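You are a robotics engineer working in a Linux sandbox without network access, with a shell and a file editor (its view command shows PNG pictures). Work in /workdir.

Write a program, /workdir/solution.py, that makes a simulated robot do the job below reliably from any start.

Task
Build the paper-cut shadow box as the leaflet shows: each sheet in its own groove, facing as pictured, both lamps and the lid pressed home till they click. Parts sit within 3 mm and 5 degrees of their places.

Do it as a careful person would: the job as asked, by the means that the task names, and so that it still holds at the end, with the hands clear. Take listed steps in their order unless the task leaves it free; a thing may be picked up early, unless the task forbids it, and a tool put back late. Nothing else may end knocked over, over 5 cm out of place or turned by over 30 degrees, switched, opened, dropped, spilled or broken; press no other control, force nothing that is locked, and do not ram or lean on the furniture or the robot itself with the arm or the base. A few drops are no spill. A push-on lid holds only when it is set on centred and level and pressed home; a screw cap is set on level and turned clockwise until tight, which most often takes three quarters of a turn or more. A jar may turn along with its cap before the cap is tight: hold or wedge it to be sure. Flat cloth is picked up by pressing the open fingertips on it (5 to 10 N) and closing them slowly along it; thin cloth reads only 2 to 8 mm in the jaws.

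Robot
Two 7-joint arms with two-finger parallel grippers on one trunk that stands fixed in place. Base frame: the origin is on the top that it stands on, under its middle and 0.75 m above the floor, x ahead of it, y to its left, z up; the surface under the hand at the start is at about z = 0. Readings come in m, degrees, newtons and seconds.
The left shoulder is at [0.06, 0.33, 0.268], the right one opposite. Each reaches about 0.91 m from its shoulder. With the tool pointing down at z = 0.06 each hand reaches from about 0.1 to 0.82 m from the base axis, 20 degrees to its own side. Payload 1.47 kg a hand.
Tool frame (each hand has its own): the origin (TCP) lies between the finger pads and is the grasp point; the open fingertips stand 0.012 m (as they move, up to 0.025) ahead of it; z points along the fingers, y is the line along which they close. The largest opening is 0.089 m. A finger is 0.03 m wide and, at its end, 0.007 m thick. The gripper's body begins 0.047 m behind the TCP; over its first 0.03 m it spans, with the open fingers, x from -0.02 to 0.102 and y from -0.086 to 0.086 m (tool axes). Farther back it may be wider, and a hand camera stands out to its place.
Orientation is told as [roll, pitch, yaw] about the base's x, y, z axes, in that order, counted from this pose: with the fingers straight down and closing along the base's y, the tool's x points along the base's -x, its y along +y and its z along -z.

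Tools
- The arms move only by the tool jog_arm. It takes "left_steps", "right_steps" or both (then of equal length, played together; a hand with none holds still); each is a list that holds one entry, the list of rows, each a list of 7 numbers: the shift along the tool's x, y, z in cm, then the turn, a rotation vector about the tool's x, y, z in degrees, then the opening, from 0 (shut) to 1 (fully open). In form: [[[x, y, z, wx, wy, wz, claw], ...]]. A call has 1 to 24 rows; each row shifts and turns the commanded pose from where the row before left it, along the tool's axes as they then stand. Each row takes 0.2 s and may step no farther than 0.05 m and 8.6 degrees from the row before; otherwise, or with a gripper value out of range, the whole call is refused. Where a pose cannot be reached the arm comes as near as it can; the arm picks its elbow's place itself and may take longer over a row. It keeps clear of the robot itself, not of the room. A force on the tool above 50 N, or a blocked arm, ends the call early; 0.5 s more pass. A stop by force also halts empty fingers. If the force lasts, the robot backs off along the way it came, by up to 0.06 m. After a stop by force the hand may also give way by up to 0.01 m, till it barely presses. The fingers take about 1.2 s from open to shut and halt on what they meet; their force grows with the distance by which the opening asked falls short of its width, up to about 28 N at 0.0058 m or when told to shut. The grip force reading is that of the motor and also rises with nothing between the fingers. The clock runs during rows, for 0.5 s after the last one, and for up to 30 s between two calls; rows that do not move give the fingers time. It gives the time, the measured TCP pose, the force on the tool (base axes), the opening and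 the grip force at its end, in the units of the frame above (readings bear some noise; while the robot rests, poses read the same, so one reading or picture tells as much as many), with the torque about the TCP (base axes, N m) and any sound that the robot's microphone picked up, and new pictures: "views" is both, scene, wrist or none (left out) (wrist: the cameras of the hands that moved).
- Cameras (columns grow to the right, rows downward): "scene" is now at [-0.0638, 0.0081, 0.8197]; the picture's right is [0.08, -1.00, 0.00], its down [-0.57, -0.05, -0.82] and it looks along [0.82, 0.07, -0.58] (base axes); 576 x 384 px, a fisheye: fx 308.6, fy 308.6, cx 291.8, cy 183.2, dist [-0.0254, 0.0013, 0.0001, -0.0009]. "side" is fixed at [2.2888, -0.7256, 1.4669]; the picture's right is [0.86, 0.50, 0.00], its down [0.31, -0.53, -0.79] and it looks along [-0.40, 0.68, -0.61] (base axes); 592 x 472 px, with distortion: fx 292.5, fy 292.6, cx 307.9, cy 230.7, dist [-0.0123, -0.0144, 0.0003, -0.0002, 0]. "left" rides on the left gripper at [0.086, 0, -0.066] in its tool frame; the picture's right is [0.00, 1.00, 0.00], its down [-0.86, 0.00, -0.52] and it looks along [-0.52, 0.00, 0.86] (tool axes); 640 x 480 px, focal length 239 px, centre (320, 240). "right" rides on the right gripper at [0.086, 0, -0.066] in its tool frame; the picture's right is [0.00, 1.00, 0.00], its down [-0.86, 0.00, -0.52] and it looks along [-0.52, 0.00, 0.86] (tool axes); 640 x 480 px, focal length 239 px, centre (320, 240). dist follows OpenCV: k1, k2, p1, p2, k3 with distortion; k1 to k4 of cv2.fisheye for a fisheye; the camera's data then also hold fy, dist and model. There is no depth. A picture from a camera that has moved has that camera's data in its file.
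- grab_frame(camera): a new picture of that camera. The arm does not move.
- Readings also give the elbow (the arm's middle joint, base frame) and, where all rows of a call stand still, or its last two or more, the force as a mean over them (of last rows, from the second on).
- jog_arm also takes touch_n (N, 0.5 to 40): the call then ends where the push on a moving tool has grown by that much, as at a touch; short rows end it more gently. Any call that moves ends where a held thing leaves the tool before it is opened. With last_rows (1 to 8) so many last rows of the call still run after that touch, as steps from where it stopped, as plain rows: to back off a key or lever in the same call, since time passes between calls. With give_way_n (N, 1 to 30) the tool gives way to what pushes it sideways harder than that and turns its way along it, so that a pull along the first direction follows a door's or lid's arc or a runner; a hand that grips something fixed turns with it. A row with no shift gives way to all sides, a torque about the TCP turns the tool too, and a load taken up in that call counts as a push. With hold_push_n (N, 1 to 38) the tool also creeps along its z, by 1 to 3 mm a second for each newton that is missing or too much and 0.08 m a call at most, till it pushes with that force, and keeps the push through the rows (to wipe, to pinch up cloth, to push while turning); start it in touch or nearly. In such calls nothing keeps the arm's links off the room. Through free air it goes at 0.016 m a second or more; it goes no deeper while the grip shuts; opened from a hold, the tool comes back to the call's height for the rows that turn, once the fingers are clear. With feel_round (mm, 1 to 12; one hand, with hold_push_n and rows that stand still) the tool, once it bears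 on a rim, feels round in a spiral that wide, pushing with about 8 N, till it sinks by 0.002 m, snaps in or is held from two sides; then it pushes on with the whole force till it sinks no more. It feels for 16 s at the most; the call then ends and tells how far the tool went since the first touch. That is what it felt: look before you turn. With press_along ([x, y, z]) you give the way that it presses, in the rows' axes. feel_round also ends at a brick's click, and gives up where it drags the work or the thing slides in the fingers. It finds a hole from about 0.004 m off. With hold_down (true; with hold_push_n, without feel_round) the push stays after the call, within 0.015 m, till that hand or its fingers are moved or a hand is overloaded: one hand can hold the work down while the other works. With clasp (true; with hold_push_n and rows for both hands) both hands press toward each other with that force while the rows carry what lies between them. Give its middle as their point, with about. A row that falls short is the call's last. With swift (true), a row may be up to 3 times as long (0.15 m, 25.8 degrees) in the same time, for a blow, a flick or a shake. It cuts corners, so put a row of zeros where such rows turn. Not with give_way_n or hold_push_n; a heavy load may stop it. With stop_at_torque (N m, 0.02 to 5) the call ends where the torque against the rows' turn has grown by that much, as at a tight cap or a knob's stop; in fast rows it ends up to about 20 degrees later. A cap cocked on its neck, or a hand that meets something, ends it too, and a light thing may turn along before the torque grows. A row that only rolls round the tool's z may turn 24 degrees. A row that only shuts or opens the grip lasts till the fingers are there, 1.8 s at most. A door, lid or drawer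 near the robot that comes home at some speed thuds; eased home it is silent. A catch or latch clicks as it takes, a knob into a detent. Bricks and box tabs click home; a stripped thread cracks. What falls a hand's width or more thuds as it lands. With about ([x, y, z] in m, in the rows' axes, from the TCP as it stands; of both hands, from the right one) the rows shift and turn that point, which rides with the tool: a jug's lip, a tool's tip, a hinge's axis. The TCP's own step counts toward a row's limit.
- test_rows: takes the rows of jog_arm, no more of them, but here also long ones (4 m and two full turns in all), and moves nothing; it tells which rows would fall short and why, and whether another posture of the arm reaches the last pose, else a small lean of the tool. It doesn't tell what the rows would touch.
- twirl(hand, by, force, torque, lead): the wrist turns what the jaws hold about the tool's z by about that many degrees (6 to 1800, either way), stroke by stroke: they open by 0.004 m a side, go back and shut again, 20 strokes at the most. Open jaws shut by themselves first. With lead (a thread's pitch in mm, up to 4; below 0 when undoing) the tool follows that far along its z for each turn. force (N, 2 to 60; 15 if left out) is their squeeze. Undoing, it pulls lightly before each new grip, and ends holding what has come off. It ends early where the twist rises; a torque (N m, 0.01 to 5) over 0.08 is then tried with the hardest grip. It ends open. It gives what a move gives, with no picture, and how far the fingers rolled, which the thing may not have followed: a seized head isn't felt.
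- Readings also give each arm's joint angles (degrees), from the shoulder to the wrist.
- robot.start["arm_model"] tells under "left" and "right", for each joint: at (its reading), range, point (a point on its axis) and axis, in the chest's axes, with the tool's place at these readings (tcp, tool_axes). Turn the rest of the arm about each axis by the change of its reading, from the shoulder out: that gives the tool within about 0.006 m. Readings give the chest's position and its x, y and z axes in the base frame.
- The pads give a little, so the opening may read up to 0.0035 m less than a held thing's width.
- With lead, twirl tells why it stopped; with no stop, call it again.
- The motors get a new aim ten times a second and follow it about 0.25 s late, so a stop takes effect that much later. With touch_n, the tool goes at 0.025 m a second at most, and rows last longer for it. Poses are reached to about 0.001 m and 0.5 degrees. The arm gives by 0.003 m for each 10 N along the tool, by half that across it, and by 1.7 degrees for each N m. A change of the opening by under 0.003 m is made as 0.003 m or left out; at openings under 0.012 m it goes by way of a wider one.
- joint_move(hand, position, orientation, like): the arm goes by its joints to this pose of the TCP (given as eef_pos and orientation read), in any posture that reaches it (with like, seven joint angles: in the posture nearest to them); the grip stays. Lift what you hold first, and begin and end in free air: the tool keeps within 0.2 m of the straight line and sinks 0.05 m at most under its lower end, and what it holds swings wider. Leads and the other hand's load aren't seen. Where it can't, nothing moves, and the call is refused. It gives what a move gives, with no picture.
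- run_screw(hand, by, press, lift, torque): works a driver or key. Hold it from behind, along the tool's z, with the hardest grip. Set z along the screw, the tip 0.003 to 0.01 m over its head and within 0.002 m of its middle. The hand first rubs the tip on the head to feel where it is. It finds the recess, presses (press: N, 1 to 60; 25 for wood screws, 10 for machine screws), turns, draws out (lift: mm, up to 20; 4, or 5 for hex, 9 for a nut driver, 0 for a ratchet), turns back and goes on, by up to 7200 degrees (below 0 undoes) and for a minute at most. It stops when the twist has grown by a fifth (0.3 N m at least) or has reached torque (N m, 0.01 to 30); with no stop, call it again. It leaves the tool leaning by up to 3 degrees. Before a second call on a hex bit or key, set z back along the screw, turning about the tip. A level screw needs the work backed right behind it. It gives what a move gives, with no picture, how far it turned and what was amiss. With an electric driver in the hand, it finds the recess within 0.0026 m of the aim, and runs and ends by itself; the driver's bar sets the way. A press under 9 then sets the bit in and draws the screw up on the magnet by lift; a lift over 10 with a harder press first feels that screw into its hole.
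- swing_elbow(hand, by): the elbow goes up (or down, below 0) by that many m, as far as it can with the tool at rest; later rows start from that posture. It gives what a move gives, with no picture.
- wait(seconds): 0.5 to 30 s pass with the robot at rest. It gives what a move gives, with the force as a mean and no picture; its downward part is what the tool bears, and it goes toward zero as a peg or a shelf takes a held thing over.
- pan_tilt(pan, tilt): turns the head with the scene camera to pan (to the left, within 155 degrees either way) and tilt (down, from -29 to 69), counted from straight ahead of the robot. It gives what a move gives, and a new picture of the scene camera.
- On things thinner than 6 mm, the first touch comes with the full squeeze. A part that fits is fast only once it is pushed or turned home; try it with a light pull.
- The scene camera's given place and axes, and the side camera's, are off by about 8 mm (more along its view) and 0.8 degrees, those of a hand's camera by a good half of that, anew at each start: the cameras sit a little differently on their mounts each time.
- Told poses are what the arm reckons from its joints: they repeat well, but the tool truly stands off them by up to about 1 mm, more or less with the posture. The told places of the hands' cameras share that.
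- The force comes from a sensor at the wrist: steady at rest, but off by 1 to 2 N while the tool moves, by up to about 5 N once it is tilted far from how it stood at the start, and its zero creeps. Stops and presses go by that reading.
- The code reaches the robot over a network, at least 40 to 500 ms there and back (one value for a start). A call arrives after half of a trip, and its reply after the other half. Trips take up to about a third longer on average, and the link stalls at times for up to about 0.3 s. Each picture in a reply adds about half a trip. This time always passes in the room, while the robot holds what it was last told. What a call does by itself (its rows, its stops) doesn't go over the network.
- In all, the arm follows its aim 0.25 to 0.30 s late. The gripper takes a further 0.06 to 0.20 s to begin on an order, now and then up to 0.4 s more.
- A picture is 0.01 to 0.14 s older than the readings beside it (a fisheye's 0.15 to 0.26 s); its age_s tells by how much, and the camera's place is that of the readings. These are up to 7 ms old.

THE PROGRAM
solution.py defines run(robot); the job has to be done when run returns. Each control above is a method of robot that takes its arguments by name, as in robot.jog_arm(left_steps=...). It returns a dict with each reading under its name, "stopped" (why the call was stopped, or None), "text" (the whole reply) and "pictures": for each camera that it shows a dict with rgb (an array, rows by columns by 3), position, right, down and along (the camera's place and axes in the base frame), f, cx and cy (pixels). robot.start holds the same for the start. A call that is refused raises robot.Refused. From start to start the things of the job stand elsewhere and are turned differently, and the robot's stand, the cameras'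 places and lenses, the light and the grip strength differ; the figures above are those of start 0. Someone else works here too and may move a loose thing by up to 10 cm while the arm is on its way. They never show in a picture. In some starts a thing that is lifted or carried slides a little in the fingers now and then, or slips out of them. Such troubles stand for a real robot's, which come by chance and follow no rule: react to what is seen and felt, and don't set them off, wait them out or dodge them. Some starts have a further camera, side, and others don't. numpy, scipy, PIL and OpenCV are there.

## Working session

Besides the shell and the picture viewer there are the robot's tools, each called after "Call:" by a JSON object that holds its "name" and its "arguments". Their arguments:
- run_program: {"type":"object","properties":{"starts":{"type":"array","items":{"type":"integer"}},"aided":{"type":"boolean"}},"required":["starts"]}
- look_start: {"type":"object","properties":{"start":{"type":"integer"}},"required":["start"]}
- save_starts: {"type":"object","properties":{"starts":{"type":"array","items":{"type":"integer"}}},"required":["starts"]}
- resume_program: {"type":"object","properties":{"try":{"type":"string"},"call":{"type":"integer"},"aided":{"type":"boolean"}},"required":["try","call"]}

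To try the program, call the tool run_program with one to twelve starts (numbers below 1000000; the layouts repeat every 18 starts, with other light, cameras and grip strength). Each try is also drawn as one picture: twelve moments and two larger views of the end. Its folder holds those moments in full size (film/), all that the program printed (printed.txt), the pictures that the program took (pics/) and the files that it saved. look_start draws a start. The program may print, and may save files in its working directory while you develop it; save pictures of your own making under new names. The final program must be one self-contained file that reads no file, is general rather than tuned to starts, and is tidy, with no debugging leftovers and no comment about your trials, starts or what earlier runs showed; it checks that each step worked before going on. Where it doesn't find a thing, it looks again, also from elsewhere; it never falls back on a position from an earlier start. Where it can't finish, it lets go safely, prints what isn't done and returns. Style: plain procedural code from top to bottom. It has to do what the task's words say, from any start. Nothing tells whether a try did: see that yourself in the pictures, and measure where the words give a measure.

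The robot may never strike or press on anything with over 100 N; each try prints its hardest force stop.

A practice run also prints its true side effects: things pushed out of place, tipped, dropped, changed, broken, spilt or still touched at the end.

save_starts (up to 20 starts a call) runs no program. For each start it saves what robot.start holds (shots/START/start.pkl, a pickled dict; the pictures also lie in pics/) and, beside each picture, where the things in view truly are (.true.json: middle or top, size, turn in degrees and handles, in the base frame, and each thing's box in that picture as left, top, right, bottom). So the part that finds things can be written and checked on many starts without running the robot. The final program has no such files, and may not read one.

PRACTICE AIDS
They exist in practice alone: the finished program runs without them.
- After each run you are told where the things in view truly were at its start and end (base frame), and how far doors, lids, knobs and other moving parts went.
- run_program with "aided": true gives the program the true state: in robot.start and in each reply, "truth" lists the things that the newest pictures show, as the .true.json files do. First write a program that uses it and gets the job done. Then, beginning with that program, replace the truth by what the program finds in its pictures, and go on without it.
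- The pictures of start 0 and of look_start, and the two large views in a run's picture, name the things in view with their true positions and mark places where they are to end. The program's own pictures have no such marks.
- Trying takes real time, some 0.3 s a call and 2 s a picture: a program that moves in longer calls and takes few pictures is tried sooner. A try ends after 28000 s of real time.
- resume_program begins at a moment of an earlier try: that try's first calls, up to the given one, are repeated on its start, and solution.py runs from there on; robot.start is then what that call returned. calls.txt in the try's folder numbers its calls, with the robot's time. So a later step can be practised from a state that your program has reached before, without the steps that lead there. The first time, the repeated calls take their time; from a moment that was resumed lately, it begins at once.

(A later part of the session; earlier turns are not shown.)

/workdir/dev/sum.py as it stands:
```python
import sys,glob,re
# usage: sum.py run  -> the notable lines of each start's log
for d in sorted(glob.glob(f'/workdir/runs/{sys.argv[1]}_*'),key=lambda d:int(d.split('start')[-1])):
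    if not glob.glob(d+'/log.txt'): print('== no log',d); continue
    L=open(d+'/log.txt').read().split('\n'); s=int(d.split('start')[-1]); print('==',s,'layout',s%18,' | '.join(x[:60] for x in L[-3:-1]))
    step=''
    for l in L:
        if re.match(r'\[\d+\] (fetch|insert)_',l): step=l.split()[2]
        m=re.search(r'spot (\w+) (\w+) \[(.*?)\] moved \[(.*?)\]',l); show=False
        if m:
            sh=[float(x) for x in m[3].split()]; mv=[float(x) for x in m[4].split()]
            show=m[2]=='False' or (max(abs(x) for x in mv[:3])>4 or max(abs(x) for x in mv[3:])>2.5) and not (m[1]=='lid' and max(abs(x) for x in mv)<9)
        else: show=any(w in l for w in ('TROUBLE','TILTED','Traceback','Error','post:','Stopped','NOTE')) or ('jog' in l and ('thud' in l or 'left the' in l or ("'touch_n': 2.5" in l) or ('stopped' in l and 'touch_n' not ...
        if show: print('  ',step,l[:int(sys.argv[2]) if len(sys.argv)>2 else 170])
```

```bash
cd /workdir && python dev/sum.py 022 170 | grep -v "TROUBLE in fetch_sheet : the .* is not where" | cut -c1-170
```

```text
== 0 layout 0 Not done: orange sunset, purple mountain, green hill, blue b | rss 310 cpu 17
   orange [234] NOTE dropped orange sunset [  -7. -111.  133.]
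   orange [265]   NOTE found orange sunset in frame axes [ -11.3 -296.5  109.9 -179.4   -5.3   -0. ] v29 ([0.616, -0.246, 0.067], 180, 'err', array([ 0.,  1., -0.]))
   orange [265]   NOTE plan slants 46 45 goal [-135.  -11.   72.   90.   -0.    0.]
   orange [328]   NOTE found orange sunset in frame axes [-145.6 -249.7   71.1   90.1   -0.2   -0.2] v33 ([0.483, -0.262, 0.084], 90, 'err', array([-1.,  1., -1.]))
   orange [328]   NOTE plan slants 45 45 goal [-135.   -0.    0.    0.    0.   -0.]
   orange [342]   jog r {} [ 491.9 -343.   330. ] F [0.6, 0.5, 0.4] T [-0.07, 0.04, 0.02] op 17.5 ['the right forearm leant on something, up to 80 N', 'hardest press of b
   orange Stopped: the right arm was stopped on its way.
== 2 layout 2 Not done: white diffuser, orange sunset, purple mountain, gr | rss 310 cpu 61
   white [244] NOTE dropped white diffuser [ -50. -225.  136.]
   white [246]   jog r {} [ 572.8 -236.3  266.3] F [0.0, 0.2, -0.3] T [-0.01, -0.03, 0.0] op 11.9 ['heard: thud']
   white [311]   NOTE found white diffuser in frame axes [ -52.1 -251.3  125.  -164.8   -0.5   -0.6] v32 ([0.572, -0.238, 0.083], 15, 'err', array([ 0., -0.,  1.]))
   white [311]   NOTE plan slants 45 60 goal [-135.  -11.   72.   90.    0.   -0.]
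   white [342]   TROUBLE in stand_up : the fingers did not get it
   white [342]   TROUBLE in fetch_sheet : the fingers did not get it
   white [425]   NOTE found white diffuser in frame axes [ -52.7 -250.1  124.8 -165.4   -1.4    2.1] v40 ([0.571, -0.238, 0.082], 15, 'err', array([-1.,  0.,  2.]))
   white [425]   NOTE plan slants 60 45 goal [-135.  -11.   72.   90.    0.   -0.]
   white [453]   TROUBLE in stand_up : the fingers did not get it
   white [453]   TROUBLE in fetch_sheet : the fingers did not get it
   white [536]   NOTE found white diffuser in frame axes [ -50.3 -249.7  124.5 -165.6   -1.1    1.3] v48 ([0.572, -0.238, 0.082], 15, 'err', array([1., 0., 1.]))
   white [536]   NOTE plan slants 59 45 goal [-135.  -11.   72.   90.    0.   -0.]
   white [564]   TROUBLE in stand_up : the fingers did not get it
   white [564]   TROUBLE in fetch_sheet : the fingers did not get it
   white [647]   NOTE found white diffuser in frame axes [ -53.9 -249.5  122.4 -165.4   -0.7   -1.7] v56 ([0.571, -0.238, 0.082], 15, 'err', array([ 0.,  1., -1.]))
   white [647]   NOTE plan slants 60 45 goal [-135.  -11.   72.   90.    0.   -0.]
   white [674]   TROUBLE in stand_up : the fingers did not get it
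   white [674]   TROUBLE in fetch_sheet : the fingers did not get it
   white [757]   NOTE found white diffuser in frame axes [ -52.3 -249.9  124.7 -165.4   -1.    -0.3] v64 ([0.571, -0.238, 0.082], 15, 'err', array([1., 0., 1.]))
   white [757]   NOTE plan slants 60 45 goal [-135.  -11.   72.   90.    0.   -0.]
   white [787]   TROUBLE in stand_up : the fingers did not get it
   white [787]   TROUBLE in fetch_sheet : the fingers did not get it
   white Stopped: the white diffuser would not go in.
== 4 layout 4 Not done: first lamp, second lamp, white diffuser, orange su | rss 310 cpu 22
   first [99]   v16 spot frame False [ 7. 11.] moved [-0.  0.  0.  0. -0. -0.] 0.5s
   first [99]   TROUBLE in insert_lamp : the frame is not where it was
   first [141]   TROUBLE in seek : the frame is nowhere to be seen
   first [141]   TROUBLE in find_again : the frame is nowhere to be seen
   first [154]   v23 spot frame False [3. 7.] moved [-0.  0.  0.  0. -0. -0.] 0.6s
   first [154]   TROUBLE in insert_lamp : the frame is not where it was
   first [198]   TROUBLE in seek : the frame is nowhere to be seen
   first [198]   TROUBLE in find_again : the frame is nowhere to be seen
   first [211]   v30 spot frame False [3. 5.] moved [-0.  0.  0.  0. -0. -0.] 0.6s
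   first [211]   TROUBLE in insert_lamp : the frame is not where it was
   first [255]   TROUBLE in seek : the frame is nowhere to be seen
   first [255]   TROUBLE in find_again : the frame is nowhere to be seen
   first Stopped: the first lamp would not go in.
== 6 layout 6 Not done: white diffuser, orange sunset, purple mountain, gr | rss 310 cpu 29
   white [203] NOTE dropped white diffuser [-18.   0. 133.]
   white [229]   NOTE found white diffuser in frame axes [-18.5   0.6 123.7  -0.7 179.6   0. ] v25 ([0.591, -0.001, 0.079], 0, 'err', array([1., 1., 1.]))
   white [229]   NOTE plan slants 45 45 goal [-135. -121.   72.  -90.    0.   -0.]
   white [302]   NOTE found white diffuser in frame axes [-145.  -359.    72.6  -90.    -1.1   -0.8] v29 ([0.481, -0.31, 0.084], 90, 'err', array([ 0., -1.,  1.]))
   white [302]   NOTE plan slants 45 45 goal [-135.    0.    0.    0.    0.   -0.]
   white [379]   NOTE found white diffuser in frame axes [-139.9 -239.2  110.9    0.2 -177.9   -0.3] v33 ([0.481, -0.245, 0.067], 178, 'err', array([ 0., -1.,  1.]))
   white [379]   NOTE plan slants 45 45 goal [-135.  -11.   72.   90.   -0.   -0.]
   white [440]   NOTE found white diffuser in frame axes [-143.8 -253.9   72.3   90.    -0.2    0.1] v37 ([0.483, -0.315, 0.084], 90, 'err', array([-0., -0.,  1.]))
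   white [440]   NOTE plan slants 45 45 goal [-135.    0.    0.    0.    0.   -0.]
   white [454]   jog r {} [ 487.1 -398.6  331.7] F [-1.1, -1.9, 3.8] T [-0.21, -0.07, -0.07] op 17.7 ['the right forearm leant on something, up to 32 N', 'stops so far: 1
   white Stopped: the right arm was stopped on its way.
== 7 layout 7 The shadow box is built. | rss 310 cpu 32
   orange [247] NOTE dropped orange sunset [ -6.  -1. 133.]
   orange [347]   TROUBLE in find_again : the orange sunset is not where it was
   orange [347]   NOTE not found ([0.604, -0.049, 0.079], 0, 'err', array([  1.,  -1., 120.]))
   orange [376]   NOTE found orange sunset in frame axes [-6.5  2.4 11.1  1.2 -0.4 -0.3] v44 ([0.604, -0.049, 0.079], 0, 'err', array([ 0.,  1., -1.]))
   blue [470] NOTE dropped blue boat [  32. -110.  133.]
   blue [499]   NOTE found blue boat in frame axes [  32.6 -111.   119.9    8.4   -0.     0.2] v58 ([0.65, -0.166, 0.186], 8, 'err', array([ 0.,  1., -0.]))
   blue [499]   NOTE plan slants 8 0 goal [-90.   0.   0.  -0.  -0.  -0.]
   blue [558]   NOTE found blue boat in frame axes [-100.5 -240.5   -0.5   -0.    -1.2   -0.1] v62 ([0.523, -0.295, 0.067], 1, 'err', array([ 1.,  0., -1.]))
== 8 layout 8 Not done: white diffuser, orange sunset, purple mountain, gr | rss 310 cpu 30
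   white [199] NOTE dropped white diffuser [-19.  -1. 131.]
   white [261]   NOTE found white diffuser in frame axes [-20.    3.9 122.2 180.    0.3   0.2] v29 ([0.54, 0.0, 0.079], 0, 'err', array([-0.,  3., -0.]))
   white [261]   NOTE plan slants 30 60 goal [-135. -121.   72.  -90.   -0.    0.]
   white [332]   NOTE found white diffuser in frame axes [-146.7 -361.6   71.1  -89.9   -2.1   -2. ] v33 ([0.43, -0.314, 0.084], 90, 'err', array([ 0.,  0., -1.]))
   white [332]   NOTE plan slants 30 60 goal [-135.    0.    0.    0.   -0.    0.]
   white [408]   NOTE found white diffuser in frame axes [-147.7 -240.6  109.3   -0.3  177.7    0.2] v37 ([0.428, -0.247, 0.067], 178, 'err', array([ 0., -0., -0.]))
   white [408]   NOTE plan slants 75 15 goal [-135.  -11.   72.   90.    0.    0.]
   white [451]   jog r {} [ 381.8 -267.8  329.5] F [-0.3, 1.5, 0.0] T [-0.19, -0.05, -0.01] op 88.9 ['the right forearm leant on something, up to 57 N', 'hardest press of
   white Stopped: the right arm was stopped on its way.
== 10 layout 10 Not done: white diffuser, orange sunset, purple mountain, gr | rss 295 cpu 12
   white [206] NOTE dropped white diffuser [-19.   0. 133.]
   white [233]   NOTE found white diffuser in frame axes [-17.5  28.2 178.5 133.   -0.4  -0.8] v25 ([0.542, 0.035, 0.153], 47, 'err', array([ 1.,  3., -1.]))
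   white [233]   NOTE plan slants 73 60 goal [-135.    0.    0.    0.    0.    0.]
   white [246]   jog r {} [536.2 -73.8 329.1] F [-3.1, 0.5, -0.2] T [0.03, -0.29, -0.41] op 18.5 ['the right upper arm leant on something, up to 52 N', 'hardest press of 
   white Stopped: the right arm was stopped on its way.
== 14 layout 14 Not done: purple mountain, green hill, blue boat, black fir, | rss 310 cpu 27
   purple [254] NOTE dropped purple mountain [  43. -230.  136.]
   purple [255]   jog r {} [ 566.7 -287.8  265.9] F [-0.1, 0.1, 0.2] T [-0.02, -0.01, -0.01] op 12.0 ['heard: thud']
   purple [282]   NOTE found purple mountain in frame axes [  35.9 -222.6   19.3   12.    52.9    6.4] v31 ([0.604, -0.275, 0.063], 55, 'err', array([-1., -0., -1.]))
   purple [282]   TROUBLE in stand_up : the fingers cannot get at it where it lies
   purple [282]   TROUBLE in fetch_sheet : the fingers cannot get at it where it lies
   purple [323]   NOTE found purple mountain in frame axes [  35.9 -222.5   19.5   12.    52.9    6.4] v35 ([0.604, -0.275, 0.063], 55, 'err', array([-1., -0., -1.]))
   purple [323]   TROUBLE in stand_up : the fingers cannot get at it where it lies
   purple [323]   TROUBLE in fetch_sheet : the fingers cannot get at it where it lies
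   purple [355]   NOTE found purple mountain in frame axes [  35.9 -223.    19.3   11.9   53.1    6.3] v39 ([0.604, -0.275, 0.063], 55, 'err', array([-1., -0., -1.]))
   purple [355]   TROUBLE in stand_up : the fingers cannot get at it where it lies
   purple [355]   TROUBLE in fetch_sheet : the fingers cannot get at it where it lies
   purple [395]   NOTE found purple mountain in frame axes [  35.8 -223.    19.8   12.    53.2    6.5] v43 ([0.604, -0.275, 0.063], 55, 'err', array([-1., -0., -0.]))
   purple [395]   TROUBLE in stand_up : the fingers cannot get at it where it lies
   purple [395]   TROUBLE in fetch_sheet : the fingers cannot get at it where it lies
   purple [426]   NOTE found purple mountain in frame axes [  35.9 -223.    19.5   11.9   53.1    6.3] v47 ([0.604, -0.275, 0.063], 55, 'err', array([-1., -1., -1.]))
   purple [426]   TROUBLE in stand_up : the fingers cannot get at it where it lies
   purple [426]   TROUBLE in fetch_sheet : the fingers cannot get at it where it lies
   purple Stopped: the purple mountain would not go in.
```

```bash
cd /workdir; ls; ls runs | tail -30; wc -l src/*.py dev/*.py; cat dev/build.sh
```

```text
dev
pics
runs
shots
solution.py
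src
start0
view
018_start2
018_start25
018_start35
018_start45
018_start7
019_start1
019_start12
019_start14
019_start2
019_start3
019_start35
019_start45
019_start63
020_start0
020_start10
020_start14
020_start2
020_start4
020_start6
020_start7
020_start8
021_start2
022_start0
022_start10
022_start14
022_start2
022_start4
022_start6
022_start7
022_start8
   125 src/a_head.py
   181 src/b_models.py
   181 src/c_motion.py
   285 src/d_vision.py
   205 src/e_find.py
    47 src/f0_plan.py
   310 src/f_job.py
    53 dev/base.py
     9 dev/crop.py
    90 dev/fit.py
    97 dev/hooks.py
    43 dev/kin.py
    35 dev/lib.py
    24 dev/m_face.py
    39 dev/m_frame.py
    32 dev/m_lamp.py
    49 dev/m_rest.py
    10 dev/mont.py
    15 dev/o1.py
    16 dev/reach.py
    13 dev/resume.py
     7 dev/show.py
     2 dev/sub.py
    14 dev/sum.py
     8 dev/t.py
    21 dev/t1.py
    11 dev/t2.py
    35 dev/t3.py
    29 dev/t4.py
    38 dev/t5.py
    21 dev/t6.py
    22 dev/t7.py
     8 dev/t8.py
    14 dev/t9.py
    16 dev/t_fall.py
    15 dev/x_drop.py
  2120 total
#!/bin/bash
cd /workdir; if [ "$1" = final ]; then cat src/*.py > solution.py; else cat src/*.py dev/hooks.py $1 > solution.py; fi; python -m pyflakes solution.py 2>/dev/null | head; python -c "import ast;ast.parse(open('solution.py').read())"; wc -l solution.py
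```

```bash
cd /workdir; cat src/a_head.py src/b_models.py src/c_motion.py
```

```text
"""Builds the paper-cut shadow box: two lamps, seven sheets, then the lid.

Each thing is a small edge model that is fitted to the pictures of the hand cameras. The left
hand sets the lamps and the lid, the right hand the sheets, and the idle hand's camera watches.
Lengths are in mm, angles in degrees, and poses are 4 x 4 matrices in the base frame.
"""
from types import SimpleNamespace

import cv2
import numpy as np
from numpy.linalg import inv, norm
from scipy.optimize import linear_sum_assignment
from scipy.spatial.transform import Rotation

# The leaflet's sheets, from the lamps to the front: colour, and the window's outline as seen
# from the front (to the right of the middle, and above the lower edge).
SHEETS = {
    "white diffuser": ((215, 215, 210), []),
    "orange sunset": ((205, 115, 45), [
        (-60, 50), (13, 50), (6, 58), (3, 69), (8, 82), (16, 88), (24, 90), (33, 88), (41, 81),
        (45, 69), (43, 59), (37, 50), (60, 50), (60, 95), (-14, 95), (-17, 87), (-25, 85),
        (-34, 78), (-43, 81), (-52, 76), (-60, 78)]),
    "purple mountain": ((110, 80, 135), [
        (-60, 64), (-39, 76), (-14, 55), (10, 66), (25, 54), (50, 71), (60, 65), (60, 95),
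        (-60, 95)]),
    "green hill": ((75, 130, 70), [
        (-60, 38), (-35, 46), (-15, 48), (5, 46), (35, 36), (50, 32), (60, 32), (60, 95),
        (-60, 95)]),
    "blue boat": ((45, 85, 140), [
        (-60, 26), (0, 25), (-3, 33), (14, 33), (14, 63), (33, 35), (33, 27), (60, 25), (60, 95),
        (-60, 95)]),
    "black fir": ((40, 40, 42), [
        (-60, 20), (-47, 75), (-33, 20), (-24, 52), (-17, 20), (-17, 12), (30, 16), (60, 14),
        (60, 95), (-60, 95)]),
    "gold pane": ((185, 145, 45), [(-62, 10), (62, 10), (62, 100), (-62, 100)]),
}
LAMPS = ("first lamp", "second lamp")
HANDS = ("left", "right")
OTHER = {"left": "right", "right": "left"}

# The frame's axes: x to its open front, y across it, z up from its foot.
FRAME_TOP, FRAME_FLOOR = 124, 12
GROOVES = [-20 + 13 * i for i in range(7)]
SOCKETS = [(-44, -36), (-44, 36)]
SOCKET_TOP = 24
SLOTS = [45 * i for i in range(-3, 4)]
RAIL_TOP = 30
SHEET_HEIGHT, LAMP_HEIGHT, LID_HEIGHT, LID_SKIRT = 110, 98, 39, 8
CORNERS = [(-72, 0), (72, 0), (72, SHEET_HEIGHT), (-72, SHEET_HEIGHT)]

FULL_OPENING = 88.7
FINGERTIP = 25  # how far the shut fingers stand ahead of the TCP
CAMERA = (86.3, 0, -66.5)
HIGH = 330  # with the TCP this high, the fingers are clear of all that stands on the table

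S = SimpleNamespace()  # what the program knows; filled in by begin()


class Trouble(Exception):
    """A step did not work."""


class Blocked(Exception):
    """An arm ran into something where the way should have been free."""


class Lost(Trouble):
    """A thing is not where it was."""

    def __init__(self, name):
        super().__init__(f"the {name} is not where it was")
        self.name = name


# ---------------------------------------------------------------- poses

def shift(*xyz):
    pose = np.eye(4)
    pose[:3, 3] = np.ravel(xyz)
    return pose


def turn(*rotation_vector):
    pose = np.eye(4)
    pose[:3, :3] = Rotation.from_rotvec(np.radians(np.ravel(rotation_vector))).as_matrix()
    return pose


def twist(six):
    return shift(six[:3]) @ turn(six[3:])


def untwist(pose):
    return np.r_[pose[:3, 3], Rotation.from_matrix(pose[:3, :3]).as_rotvec(degrees=True)]


def apply(pose, points):
    return np.asarray(points) @ pose[:3, :3].T + pose[:3, 3]


def heading(pose):
    return np.degrees(np.arctan2(pose[1, 0], pose[0, 0]))


def slant(pose):
    return np.degrees(np.arccos(np.clip(pose[2, 2], -1, 1)))


def level(pose):
    return shift(pose[:3, 3]) @ turn(0, 0, heading(pose))


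def raised(pose, by):
    return shift(0, 0, by) @ pose


def wrap(angle, period=360):
    return (angle + period / 2) % period - period / 2


def tool(yaw, lean=0):
    """A downward tool, turned by yaw and leaning toward its camera's side."""
    return turn(0, 0, yaw) @ turn(0, 180 + lean, 0)


# ---------------------------------------------------------------- models

def line(a, b, fine=False, step=5):
    """Edge samples, one a row: point, tangent, and whether it is a fine detail."""
    a, b = np.array(a, float), np.array(b, float)
    count = max(2, round(norm(b - a) / step))
    points = a + np.outer((np.arange(count) + 0.5) / count, b - a)
    return np.c_[points, np.tile((b - a) / norm(b - a), (count, 1)), np.full(count, fine)]


def ring(x, y, z, radius, fine=False):
    angle = np.linspace(0, 2 * np.pi, 32, endpoint=False)
    c, s, zero = np.cos(angle), np.sin(angle), np.zeros(32)
    return np.c_[x + radius * c, y + radius * s, z + zero, -s, c, zero, zero + fine]


def box(xs, ys, zs):
    return np.sort([xs, ys, zs]).T


def model(edges=(), boxes=(), rods=(), arcs=(), rim=None):
    """rods (radius, from, to) and arcs (radius, z, near side?) lie round the z axis."""
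    return SimpleNamespace(edges=np.vstack([np.zeros((0, 7)), *edges]), rods=rods, arcs=arcs,
                           boxes=np.array(boxes, float), rim=rim)


def frame_model():
    top, floor = FRAME_TOP, FRAME_FLOOR
    edges = [line((x, -73, z), (x, 73, z))
             for x, z in ((-70, top), (-64, top), (-64, floor), (70, floor), (-70, 0), (70, 0))]
    boxes = [box((-70, -64), (-73, 73), (0, top)), box((-70, 70), (-85, 85), (0, floor))]
    ribs = zip([-30] + [x + 1.75 for x in GROOVES], [x - 1.75 for x in GROOVES] + [70])
    for back, front in ribs:
        for s in (-1, 1):
            boxes.append(box((back, front), (68 * s, 73 * s), (0, top - 3)))
            edges.append(line((back + 2, 68 * s, top), (front - 2, 68 * s, top), True))
            for x, inward in ((back, 2), (front, -2)):
                edges.append(line((x + inward, 68 * s, top), (x + inward, 73 * s, top), True))
                edges.append(line((x, 68 * s, floor + 4), (x, 68 * s, top - 6), True, 14))
    for s in (-1, 1):
        boxes.append(box((-70, 70), (73 * s, 85 * s), (0, top)))
        edges += [line((-70, y * s, z), (70, y * s, z)) for y, z in ((85, top), (73, top), (85, 0))]
        edges += [line((x, 73 * s, floor), (x, 73 * s, top), step=8) for x in (-70, -64)]
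        for x in (-70, 70):
            edges.append(line((x, 73 * s, top), (x, 85 * s, top), step=3))
            edges.append(line((x, 85 * s, 0), (x, 85 * s, top), step=8))
    for x, y in SOCKETS:
        edges += [ring(x, y, SOCKET_TOP, 13.1, True), ring(x, y, SOCKET_TOP, 8.3, True)]
    return model(edges, boxes)


def rack_model(filled):
    edges, boxes = [], []
    for back, front in zip(SLOTS, SLOTS[1:]):
        for s in (-1, 1):
            boxes.append(box((back + 2, front - 2), (60 * s, 72 * s), (0, RAIL_TOP)))
            edges += [line((back + 4, y * s, z), (front - 4, y * s, z), step=8)
                      for y in (60, 72) for z in (0, RAIL_TOP)]
            edges += [line((x, 60 * s, RAIL_TOP), (x, 72 * s, RAIL_TOP))
                      for x in (back + 3.8, front - 3.8)]
    for x in SLOTS if filled else []:
        boxes.append(box((x - 1.3, x + 1.3), (-72, 72), (0, SHEET_HEIGHT)))
        for side in (x - 1.3, x + 1.3):
            edges.append(line((side, -72, SHEET_HEIGHT), (side, 72, SHEET_HEIGHT), step=10))
        for y in (-72, 72):
            edges.append(line((x, y, RAIL_TOP), (x, y, SHEET_HEIGHT), step=12))
    return model(edges, boxes)


def sheet_model(window):
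    """x is across the sheet, z up from its lower edge; the rim runs with the card on its left."""
    rim = []
    for corners in (CORNERS, window[::-1]):
        rim += [line((0, *a), (0, *b), step=4) for a, b in zip(corners, corners[1:] + corners[:1])]
    return model(boxes=[box((-1.3, 1.3), (-72, 72), (0, SHEET_HEIGHT))], rim=np.vstack(rim))


def sheet_points(name):
    """Points on a sheet's card, and points in its window."""
    points = np.array([(0, y, z) for y in np.linspace(-67, 67, 23) for z in np.linspace(5, 105, 18)])
    window = np.float32(SHEETS[name][1] or [(0, -50)])
    inside = np.array([cv2.pointPolygonTest(window, point[1:], True) for point in points])
    return points[inside < -2], points[inside > 2]


def lid_model():
    corners = [(-75.7, -90.8), (75.7, -90.8), (75.7, 90.8), (-75.7, 90.8)]
    edges = [line((*corners[i - 1], z), (*corners[i], z), z == 0) for i in range(4) for z in (0, 14)]
    boxes = [box((-75.7, 75.7), (-90.8, 90.8), (0, 14)), box((-7, 7), (-7, 7), (14, 36))]
    return model(edges, boxes, rods=[(13, 20, 36)], arcs=[(12.4, 37.5, False)])


def lamp_model():
    return model(boxes=[box((-7.3, 7.3), (-7.3, 7.3), (15, 95))],
                 rods=[(11, 15, 49), (10.55, 53, 94)],
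                 arcs=[(7.6, 0.9, True), (10.7, 50.5, True), (8.8, 97.6, False)])


def hand_boxes(opening):
    """The gripper in the tool's axes; the first box is its camera."""
    half = opening / 2
    tip = FINGERTIP - 13 * (opening / FULL_OPENING) ** 2.5
    boxes = [box((0, 102), (-22, 22), (-110, -58)), box((-22, 22), (-48, 48), (-80, -47)),
             box((-42, 42), (-48, 48), (-250, -72))]
    for s in (-1, 1):
        for depth, thick, near, far in ((15, 7, 0, 17), (16, 11, 17, 37), (18, 18, 37, 50)):
            boxes.append(box((-depth, depth), (s * half, s * (half + thick)), (tip - far, tip - near)))
        boxes.append(box((-19, 19), (s * half * 0.6, s * (36 + half * 0.8)), (-60, tip - 50)))
    return np.array(boxes)


MODELS = {"frame": frame_model(), "rack": rack_model(False), "filled rack": rack_model(True),
          "lid": lid_model(), **{name: lamp_model() for name in LAMPS},
          **{name: sheet_model(window) for name, (_, window) in SHEETS.items()}}

# Where each part belongs in the frame's axes, in the leaflet's order.
HOMES = {**{name: shift(*socket, FRAME_FLOOR) for name, socket in zip(LAMPS, SOCKETS)},
         **{name: shift(x, 0, FRAME_FLOOR) for name, x in zip(SHEETS, GROOVES)},
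         "lid": shift(0, 0, FRAME_TOP - LID_SKIRT)}


def outline(name, eye):
    """The edge samples that a thing shows to an eye at that place of the thing's own axes."""
    shape = MODELS[name]
    parts = [shape.edges]
    away = max(norm(eye[:2]), 15)
    toward = eye[:2] / away
    for radius, low, high in shape.rods:
        for s in (-1, 1):
            k = radius / away
            x, y = radius * (k * toward + s * np.sqrt(1 - k * k) * toward[::-1] * (-1, 1))
            parts.append(line((x, y, low), (x, y, high), step=3))
    for radius, z, near in shape.arcs:
        arc = ring(0, 0, z, radius)
        facing = arc[:, :2] @ toward / radius
        parts.append(arc[facing > 0.35] if near else arc[facing < -0.1])
    if shape.rim is not None and abs(eye[0]) < 0.08 * norm(eye - (0, 0, 55)):
        # seen edge-on, a sheet shows only the edge that is turned to the eye
        a, b = min(zip(CORNERS, CORNERS[1:] + CORNERS[:1]), key=lambda side: norm(np.mean(side, 0) - eye[1:]))
        parts += [line((x, *a), (x, *b), step=10) for x in (-1.3, 1.3)]
    elif shape.rim is not None:
        ray = eye - shape.rim[:, :3]
        # how many pixels wide the sheet's cut edge looks; below zero where it is turned away
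        wide = 620 * (np.cross(shape.rim[:, 3:6], (1, 0, 0)) * ray).sum(1) / (ray * ray).sum(1)
        for x in (-1.3, 1.3):
            facing = (eye[0] - x) * x > 0
            shown = (wide < 0) | (wide > 2.5) if facing else wide > 0
            parts.append(shape.rim[shown] + (x, 0, 0, 0, 0, 0, 0))
    return np.vstack(parts)


def bodies_of(things, but=None):
    return [(pose, MODELS[name].boxes) for name, pose in things.items() if name != but]


def depth_in(points, bodies):
    """How deep each point lies in the bodies, each a pose with boxes; below zero if outside."""
    depth = np.full(points.shape[:-1], -np.inf)
    for pose, boxes in bodies:
        own = apply(inv(pose), points)
        for low, high in boxes:
            depth = np.maximum(depth, np.minimum(own - low, high - own).min(-1))
    return depth


def hidden(eye, points, bodies):
    """Which points lie behind one of the bodies, each a pose with boxes."""
    blocked = np.zeros(len(points), bool)
    for pose, boxes in bodies:
        origin = apply(inv(pose), eye)
        pace = (1 / ((points - eye) @ pose[:3, :3] + 1e-9)).T.astype(np.float32)
        enter, leave = 0, 1
        for axis in range(3):
            low = np.outer(np.float32(boxes[:, 0, axis] + 0.4 - origin[axis]), pace[axis])
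            high = np.outer(np.float32(boxes[:, 1, axis] - 0.4 - origin[axis]), pace[axis])
            enter = np.maximum(enter, np.minimum(low, high))
            leave = np.minimum(leave, np.maximum(low, high))
        blocked |= (enter < leave).any(0)
    return blocked


# ---------------------------------------------------------------- moving

def begin(robot):
    S.robot, S.reading, S.snaps = robot, robot.start, 0
    S.things, S.held, S.done = {}, {}, []
    S.aim = {hand: tcp(hand) for hand in HANDS}
    S.claw = {hand: min(1.0, opening(hand) / FULL_OPENING) for hand in HANDS}
    S.mount, S.arm = {}, {}
    for hand in HANDS:
        S.mount[hand] = inv(tcp(hand)) @ told_camera(robot.start["pictures"][hand])
        arm = robot.start["arm_model"][hand]
        joints = 1000 * np.array(arm["point"])
        wrist = (1000 * np.array(arm["tcp"]) - joints[5]) @ np.array(arm["tool_axes"]).T
        S.arm[hand] = SimpleNamespace(
            shoulder=joints[1] + 1000 * np.array(robot.start["chest position"]),
            span=norm(joints[3] - joints[1]) + norm(joints[5] - joints[3]),
            offset=norm(wrist[:2]), length=wrist[2])


def told_camera(picture):
    axes = np.array([picture["right"], picture["down"], picture["along"]]).T
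    return shift(1000 * np.array(picture["position"])) @ turn(
        Rotation.from_matrix(axes).as_rotvec(degrees=True))


def tcp(hand):
    roll, pitch, yaw = S.reading[hand + "_orientation"]
    return (shift(1000 * np.array(S.reading[hand + "_eef_pos"])) @ turn(0, 0, yaw)
            @ turn(0, pitch, 0) @ turn(roll, 0, 0) @ tool(0))


def opening(hand):
    return 1000 * S.reading[hand + "_opening"]


def spare_reach(hand, pose):
    arm = S.arm[hand]
    x, y, z = apply(inv(pose), arm.shoulder)
    return arm.span - np.hypot(np.hypot(x, y) - arm.offset, z + arm.length)


def within_reach(hand, pose, pivot=None, spare=12, axis=None):
    """The pose, tipped toward the shoulder about the pivot as far as the arm needs."""
    pivot = pose[:3, 3] if pivot is None else pivot
    inward = np.cross((0, 0, 1), S.arm[hand].shoulder - pivot)
    axis = inward / norm(inward) if axis is None else axis * np.sign(axis @ inward)
    for angle in np.arange(0, 50, 0.25):
        tipped = shift(pivot) @ turn(angle * axis) @ shift(-pivot) @ pose
        if spare_reach(hand, tipped) >= spare:
            return tipped
    raise Trouble("it is out of reach")


def bearing(hand, pose):
    x, y, _ = apply(pose, (0, 0, -S.arm[hand].length)) - S.arm[hand].shoulder
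    return np.degrees(np.arctan2(y, x))


def straight_rows(start, goal, step):
    way = untwist(inv(start) @ goal)
    count = int(max(norm(way[:3]) / step, norm(way[3:]) / 8)) + 1
    return [untwist(inv(twist(way * i / count)) @ twist(way * (i + 1) / count)) / (10, 10, 10, 1, 1, 1)
            for i in range(count)]


def rows_through(hand, goals, step):
    """Rows along straight lines; a turn goes the way round that the last joint allows."""
    rows, start = [], S.aim[hand]
    sense = 1 if hand == "left" else -1
    joint = S.reading[hand + "_joint angles"][6]
    for goal in goals:
        q = Rotation.from_matrix((goal @ inv(start))[:3, :3]).as_quat()
        spin = wrap(2 * np.degrees(np.arctan2(q[2], q[3])))
        joint += sense * (spin - wrap(bearing(hand, goal) - bearing(hand, start)))
        if abs(joint) > 185:
            spin -= sense * np.sign(joint) * 360
            joint = wrap(joint)
        rest = untwist(inv(turn(0, 0, spin) @ start) @ goal)[3:]
        before, stages = start, int(abs(spin) / 30) + 1
        for part in np.arange(1, stages + 1) / stages:
            pose = turn(0, 0, part * spin) @ start @ turn(part * rest)
            pose[:3, 3] = start[:3, 3] + part * (goal - start)[:3, 3]
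            pose = within_reach(hand, pose) if part < 1 else pose
            rows += straight_rows(before, pose, step)
            before = pose
        start = goal
    return rows


def note(reading):
    S.reading = reading
    S.snaps += any(word in reading["text"].partition("heard:")[2] for word in ("snap", "click"))
    return reading["stopped"]


def jog(rows, **options):
    """Plays rows (a list for each hand) and tells why the call was stopped, if it was."""
    steps = {hand + "_steps": [[[*map(float, row), S.claw[hand]] for row in hand_rows]]
             for hand, hand_rows in rows.items()}
    return note(S.robot.jog_arm(**steps, **options))


def move(hand, *goals, step=40, touch=None):
    """Moves the TCP through the poses; tells whether it got there without being stopped."""
    rows = rows_through(hand, goals, step)
    options = {"touch_n": touch} if touch else {}
    stopped = None
    while rows and not stopped:
        stopped = jog({hand: rows[:24]}, **options)
        rows = rows[24:]
    miss = untwist(inv(goals[-1]) @ tcp(hand))
    if stopped or norm(miss[:3]) > 2.5 or norm(miss[3:]) > 1:
        S.aim[hand] = tcp(hand)
    else:
        S.aim[hand] = goals[-1] @ twist(0.3 * miss)
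    if hand in S.held:
        name, grip, width = S.held[hand]
        S.things[name] = tcp(hand) @ grip
        if opening(hand) < width / 2:
            del S.held[hand]
            raise Lost(name)
    return not stopped


def travel(hand, *goals, step=40):
    """A move through free air, which has to arrive."""
    for _ in range(3):
        if not move(hand, *goals, step=step):
            raise Blocked(f"the {hand} arm was stopped on its way")
        miss = untwist(inv(goals[-1]) @ tcp(hand))
        if norm(miss[:3]) < 2.5 and norm(miss[3:]) < 1:
            return
        goals = goals[-1:]
    if norm(miss[:3]) > 15:
        raise Trouble("the arm does not get there")


def above(hand, pose, height):
    return within_reach(hand, raised(pose, height - pose[2, 3])) if pose[2, 3] < height else pose


def untangle(hand):
    """Near the shoulder the first and third joints wind up against each other; undoes that."""
    joints = list(S.reading[hand + "_joint angles"])
    if abs(joints[2]) < 50:
        return
    travel(hand, above(hand, S.aim[hand], HIGH))
    first = bearing(hand, tcp(hand)) * (-1 if hand == "left" else 1)
    joints[:3] = first, joints[1] * np.cos(np.radians(joints[0] - first)), 0
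    try:
        note(S.robot.joint_move(
            hand=hand, position=S.reading[hand + "_eef_pos"],
            orientation=S.reading[hand + "_orientation"], like=[float(angle) for angle in joints]))
    except S.robot.Refused:
        return
    S.aim[hand] = tcp(hand)


def go_over(hand, goal, height=HIGH):
    """Up to that height, across, and down to the goal."""
    if hand not in S.held:
        untangle(hand)
    travel(hand, above(hand, S.aim[hand], height), above(hand, goal, height))
    if hand not in S.held:
        untangle(hand)
    if norm(S.aim[hand] - goal) > 2:
        travel(hand, goal)


def park(hand):
    side = 1 if hand == "left" else -1
    go_over(hand, shift(480, 370 * side, HIGH) @ tool(90 * side))


def set_fingers(hand, width):
    claw = float(np.clip(width / FULL_OPENING, 0, 1))
    if claw != S.claw[hand]:
        S.claw[hand] = claw
        jog({hand: [np.zeros(6)]})
```

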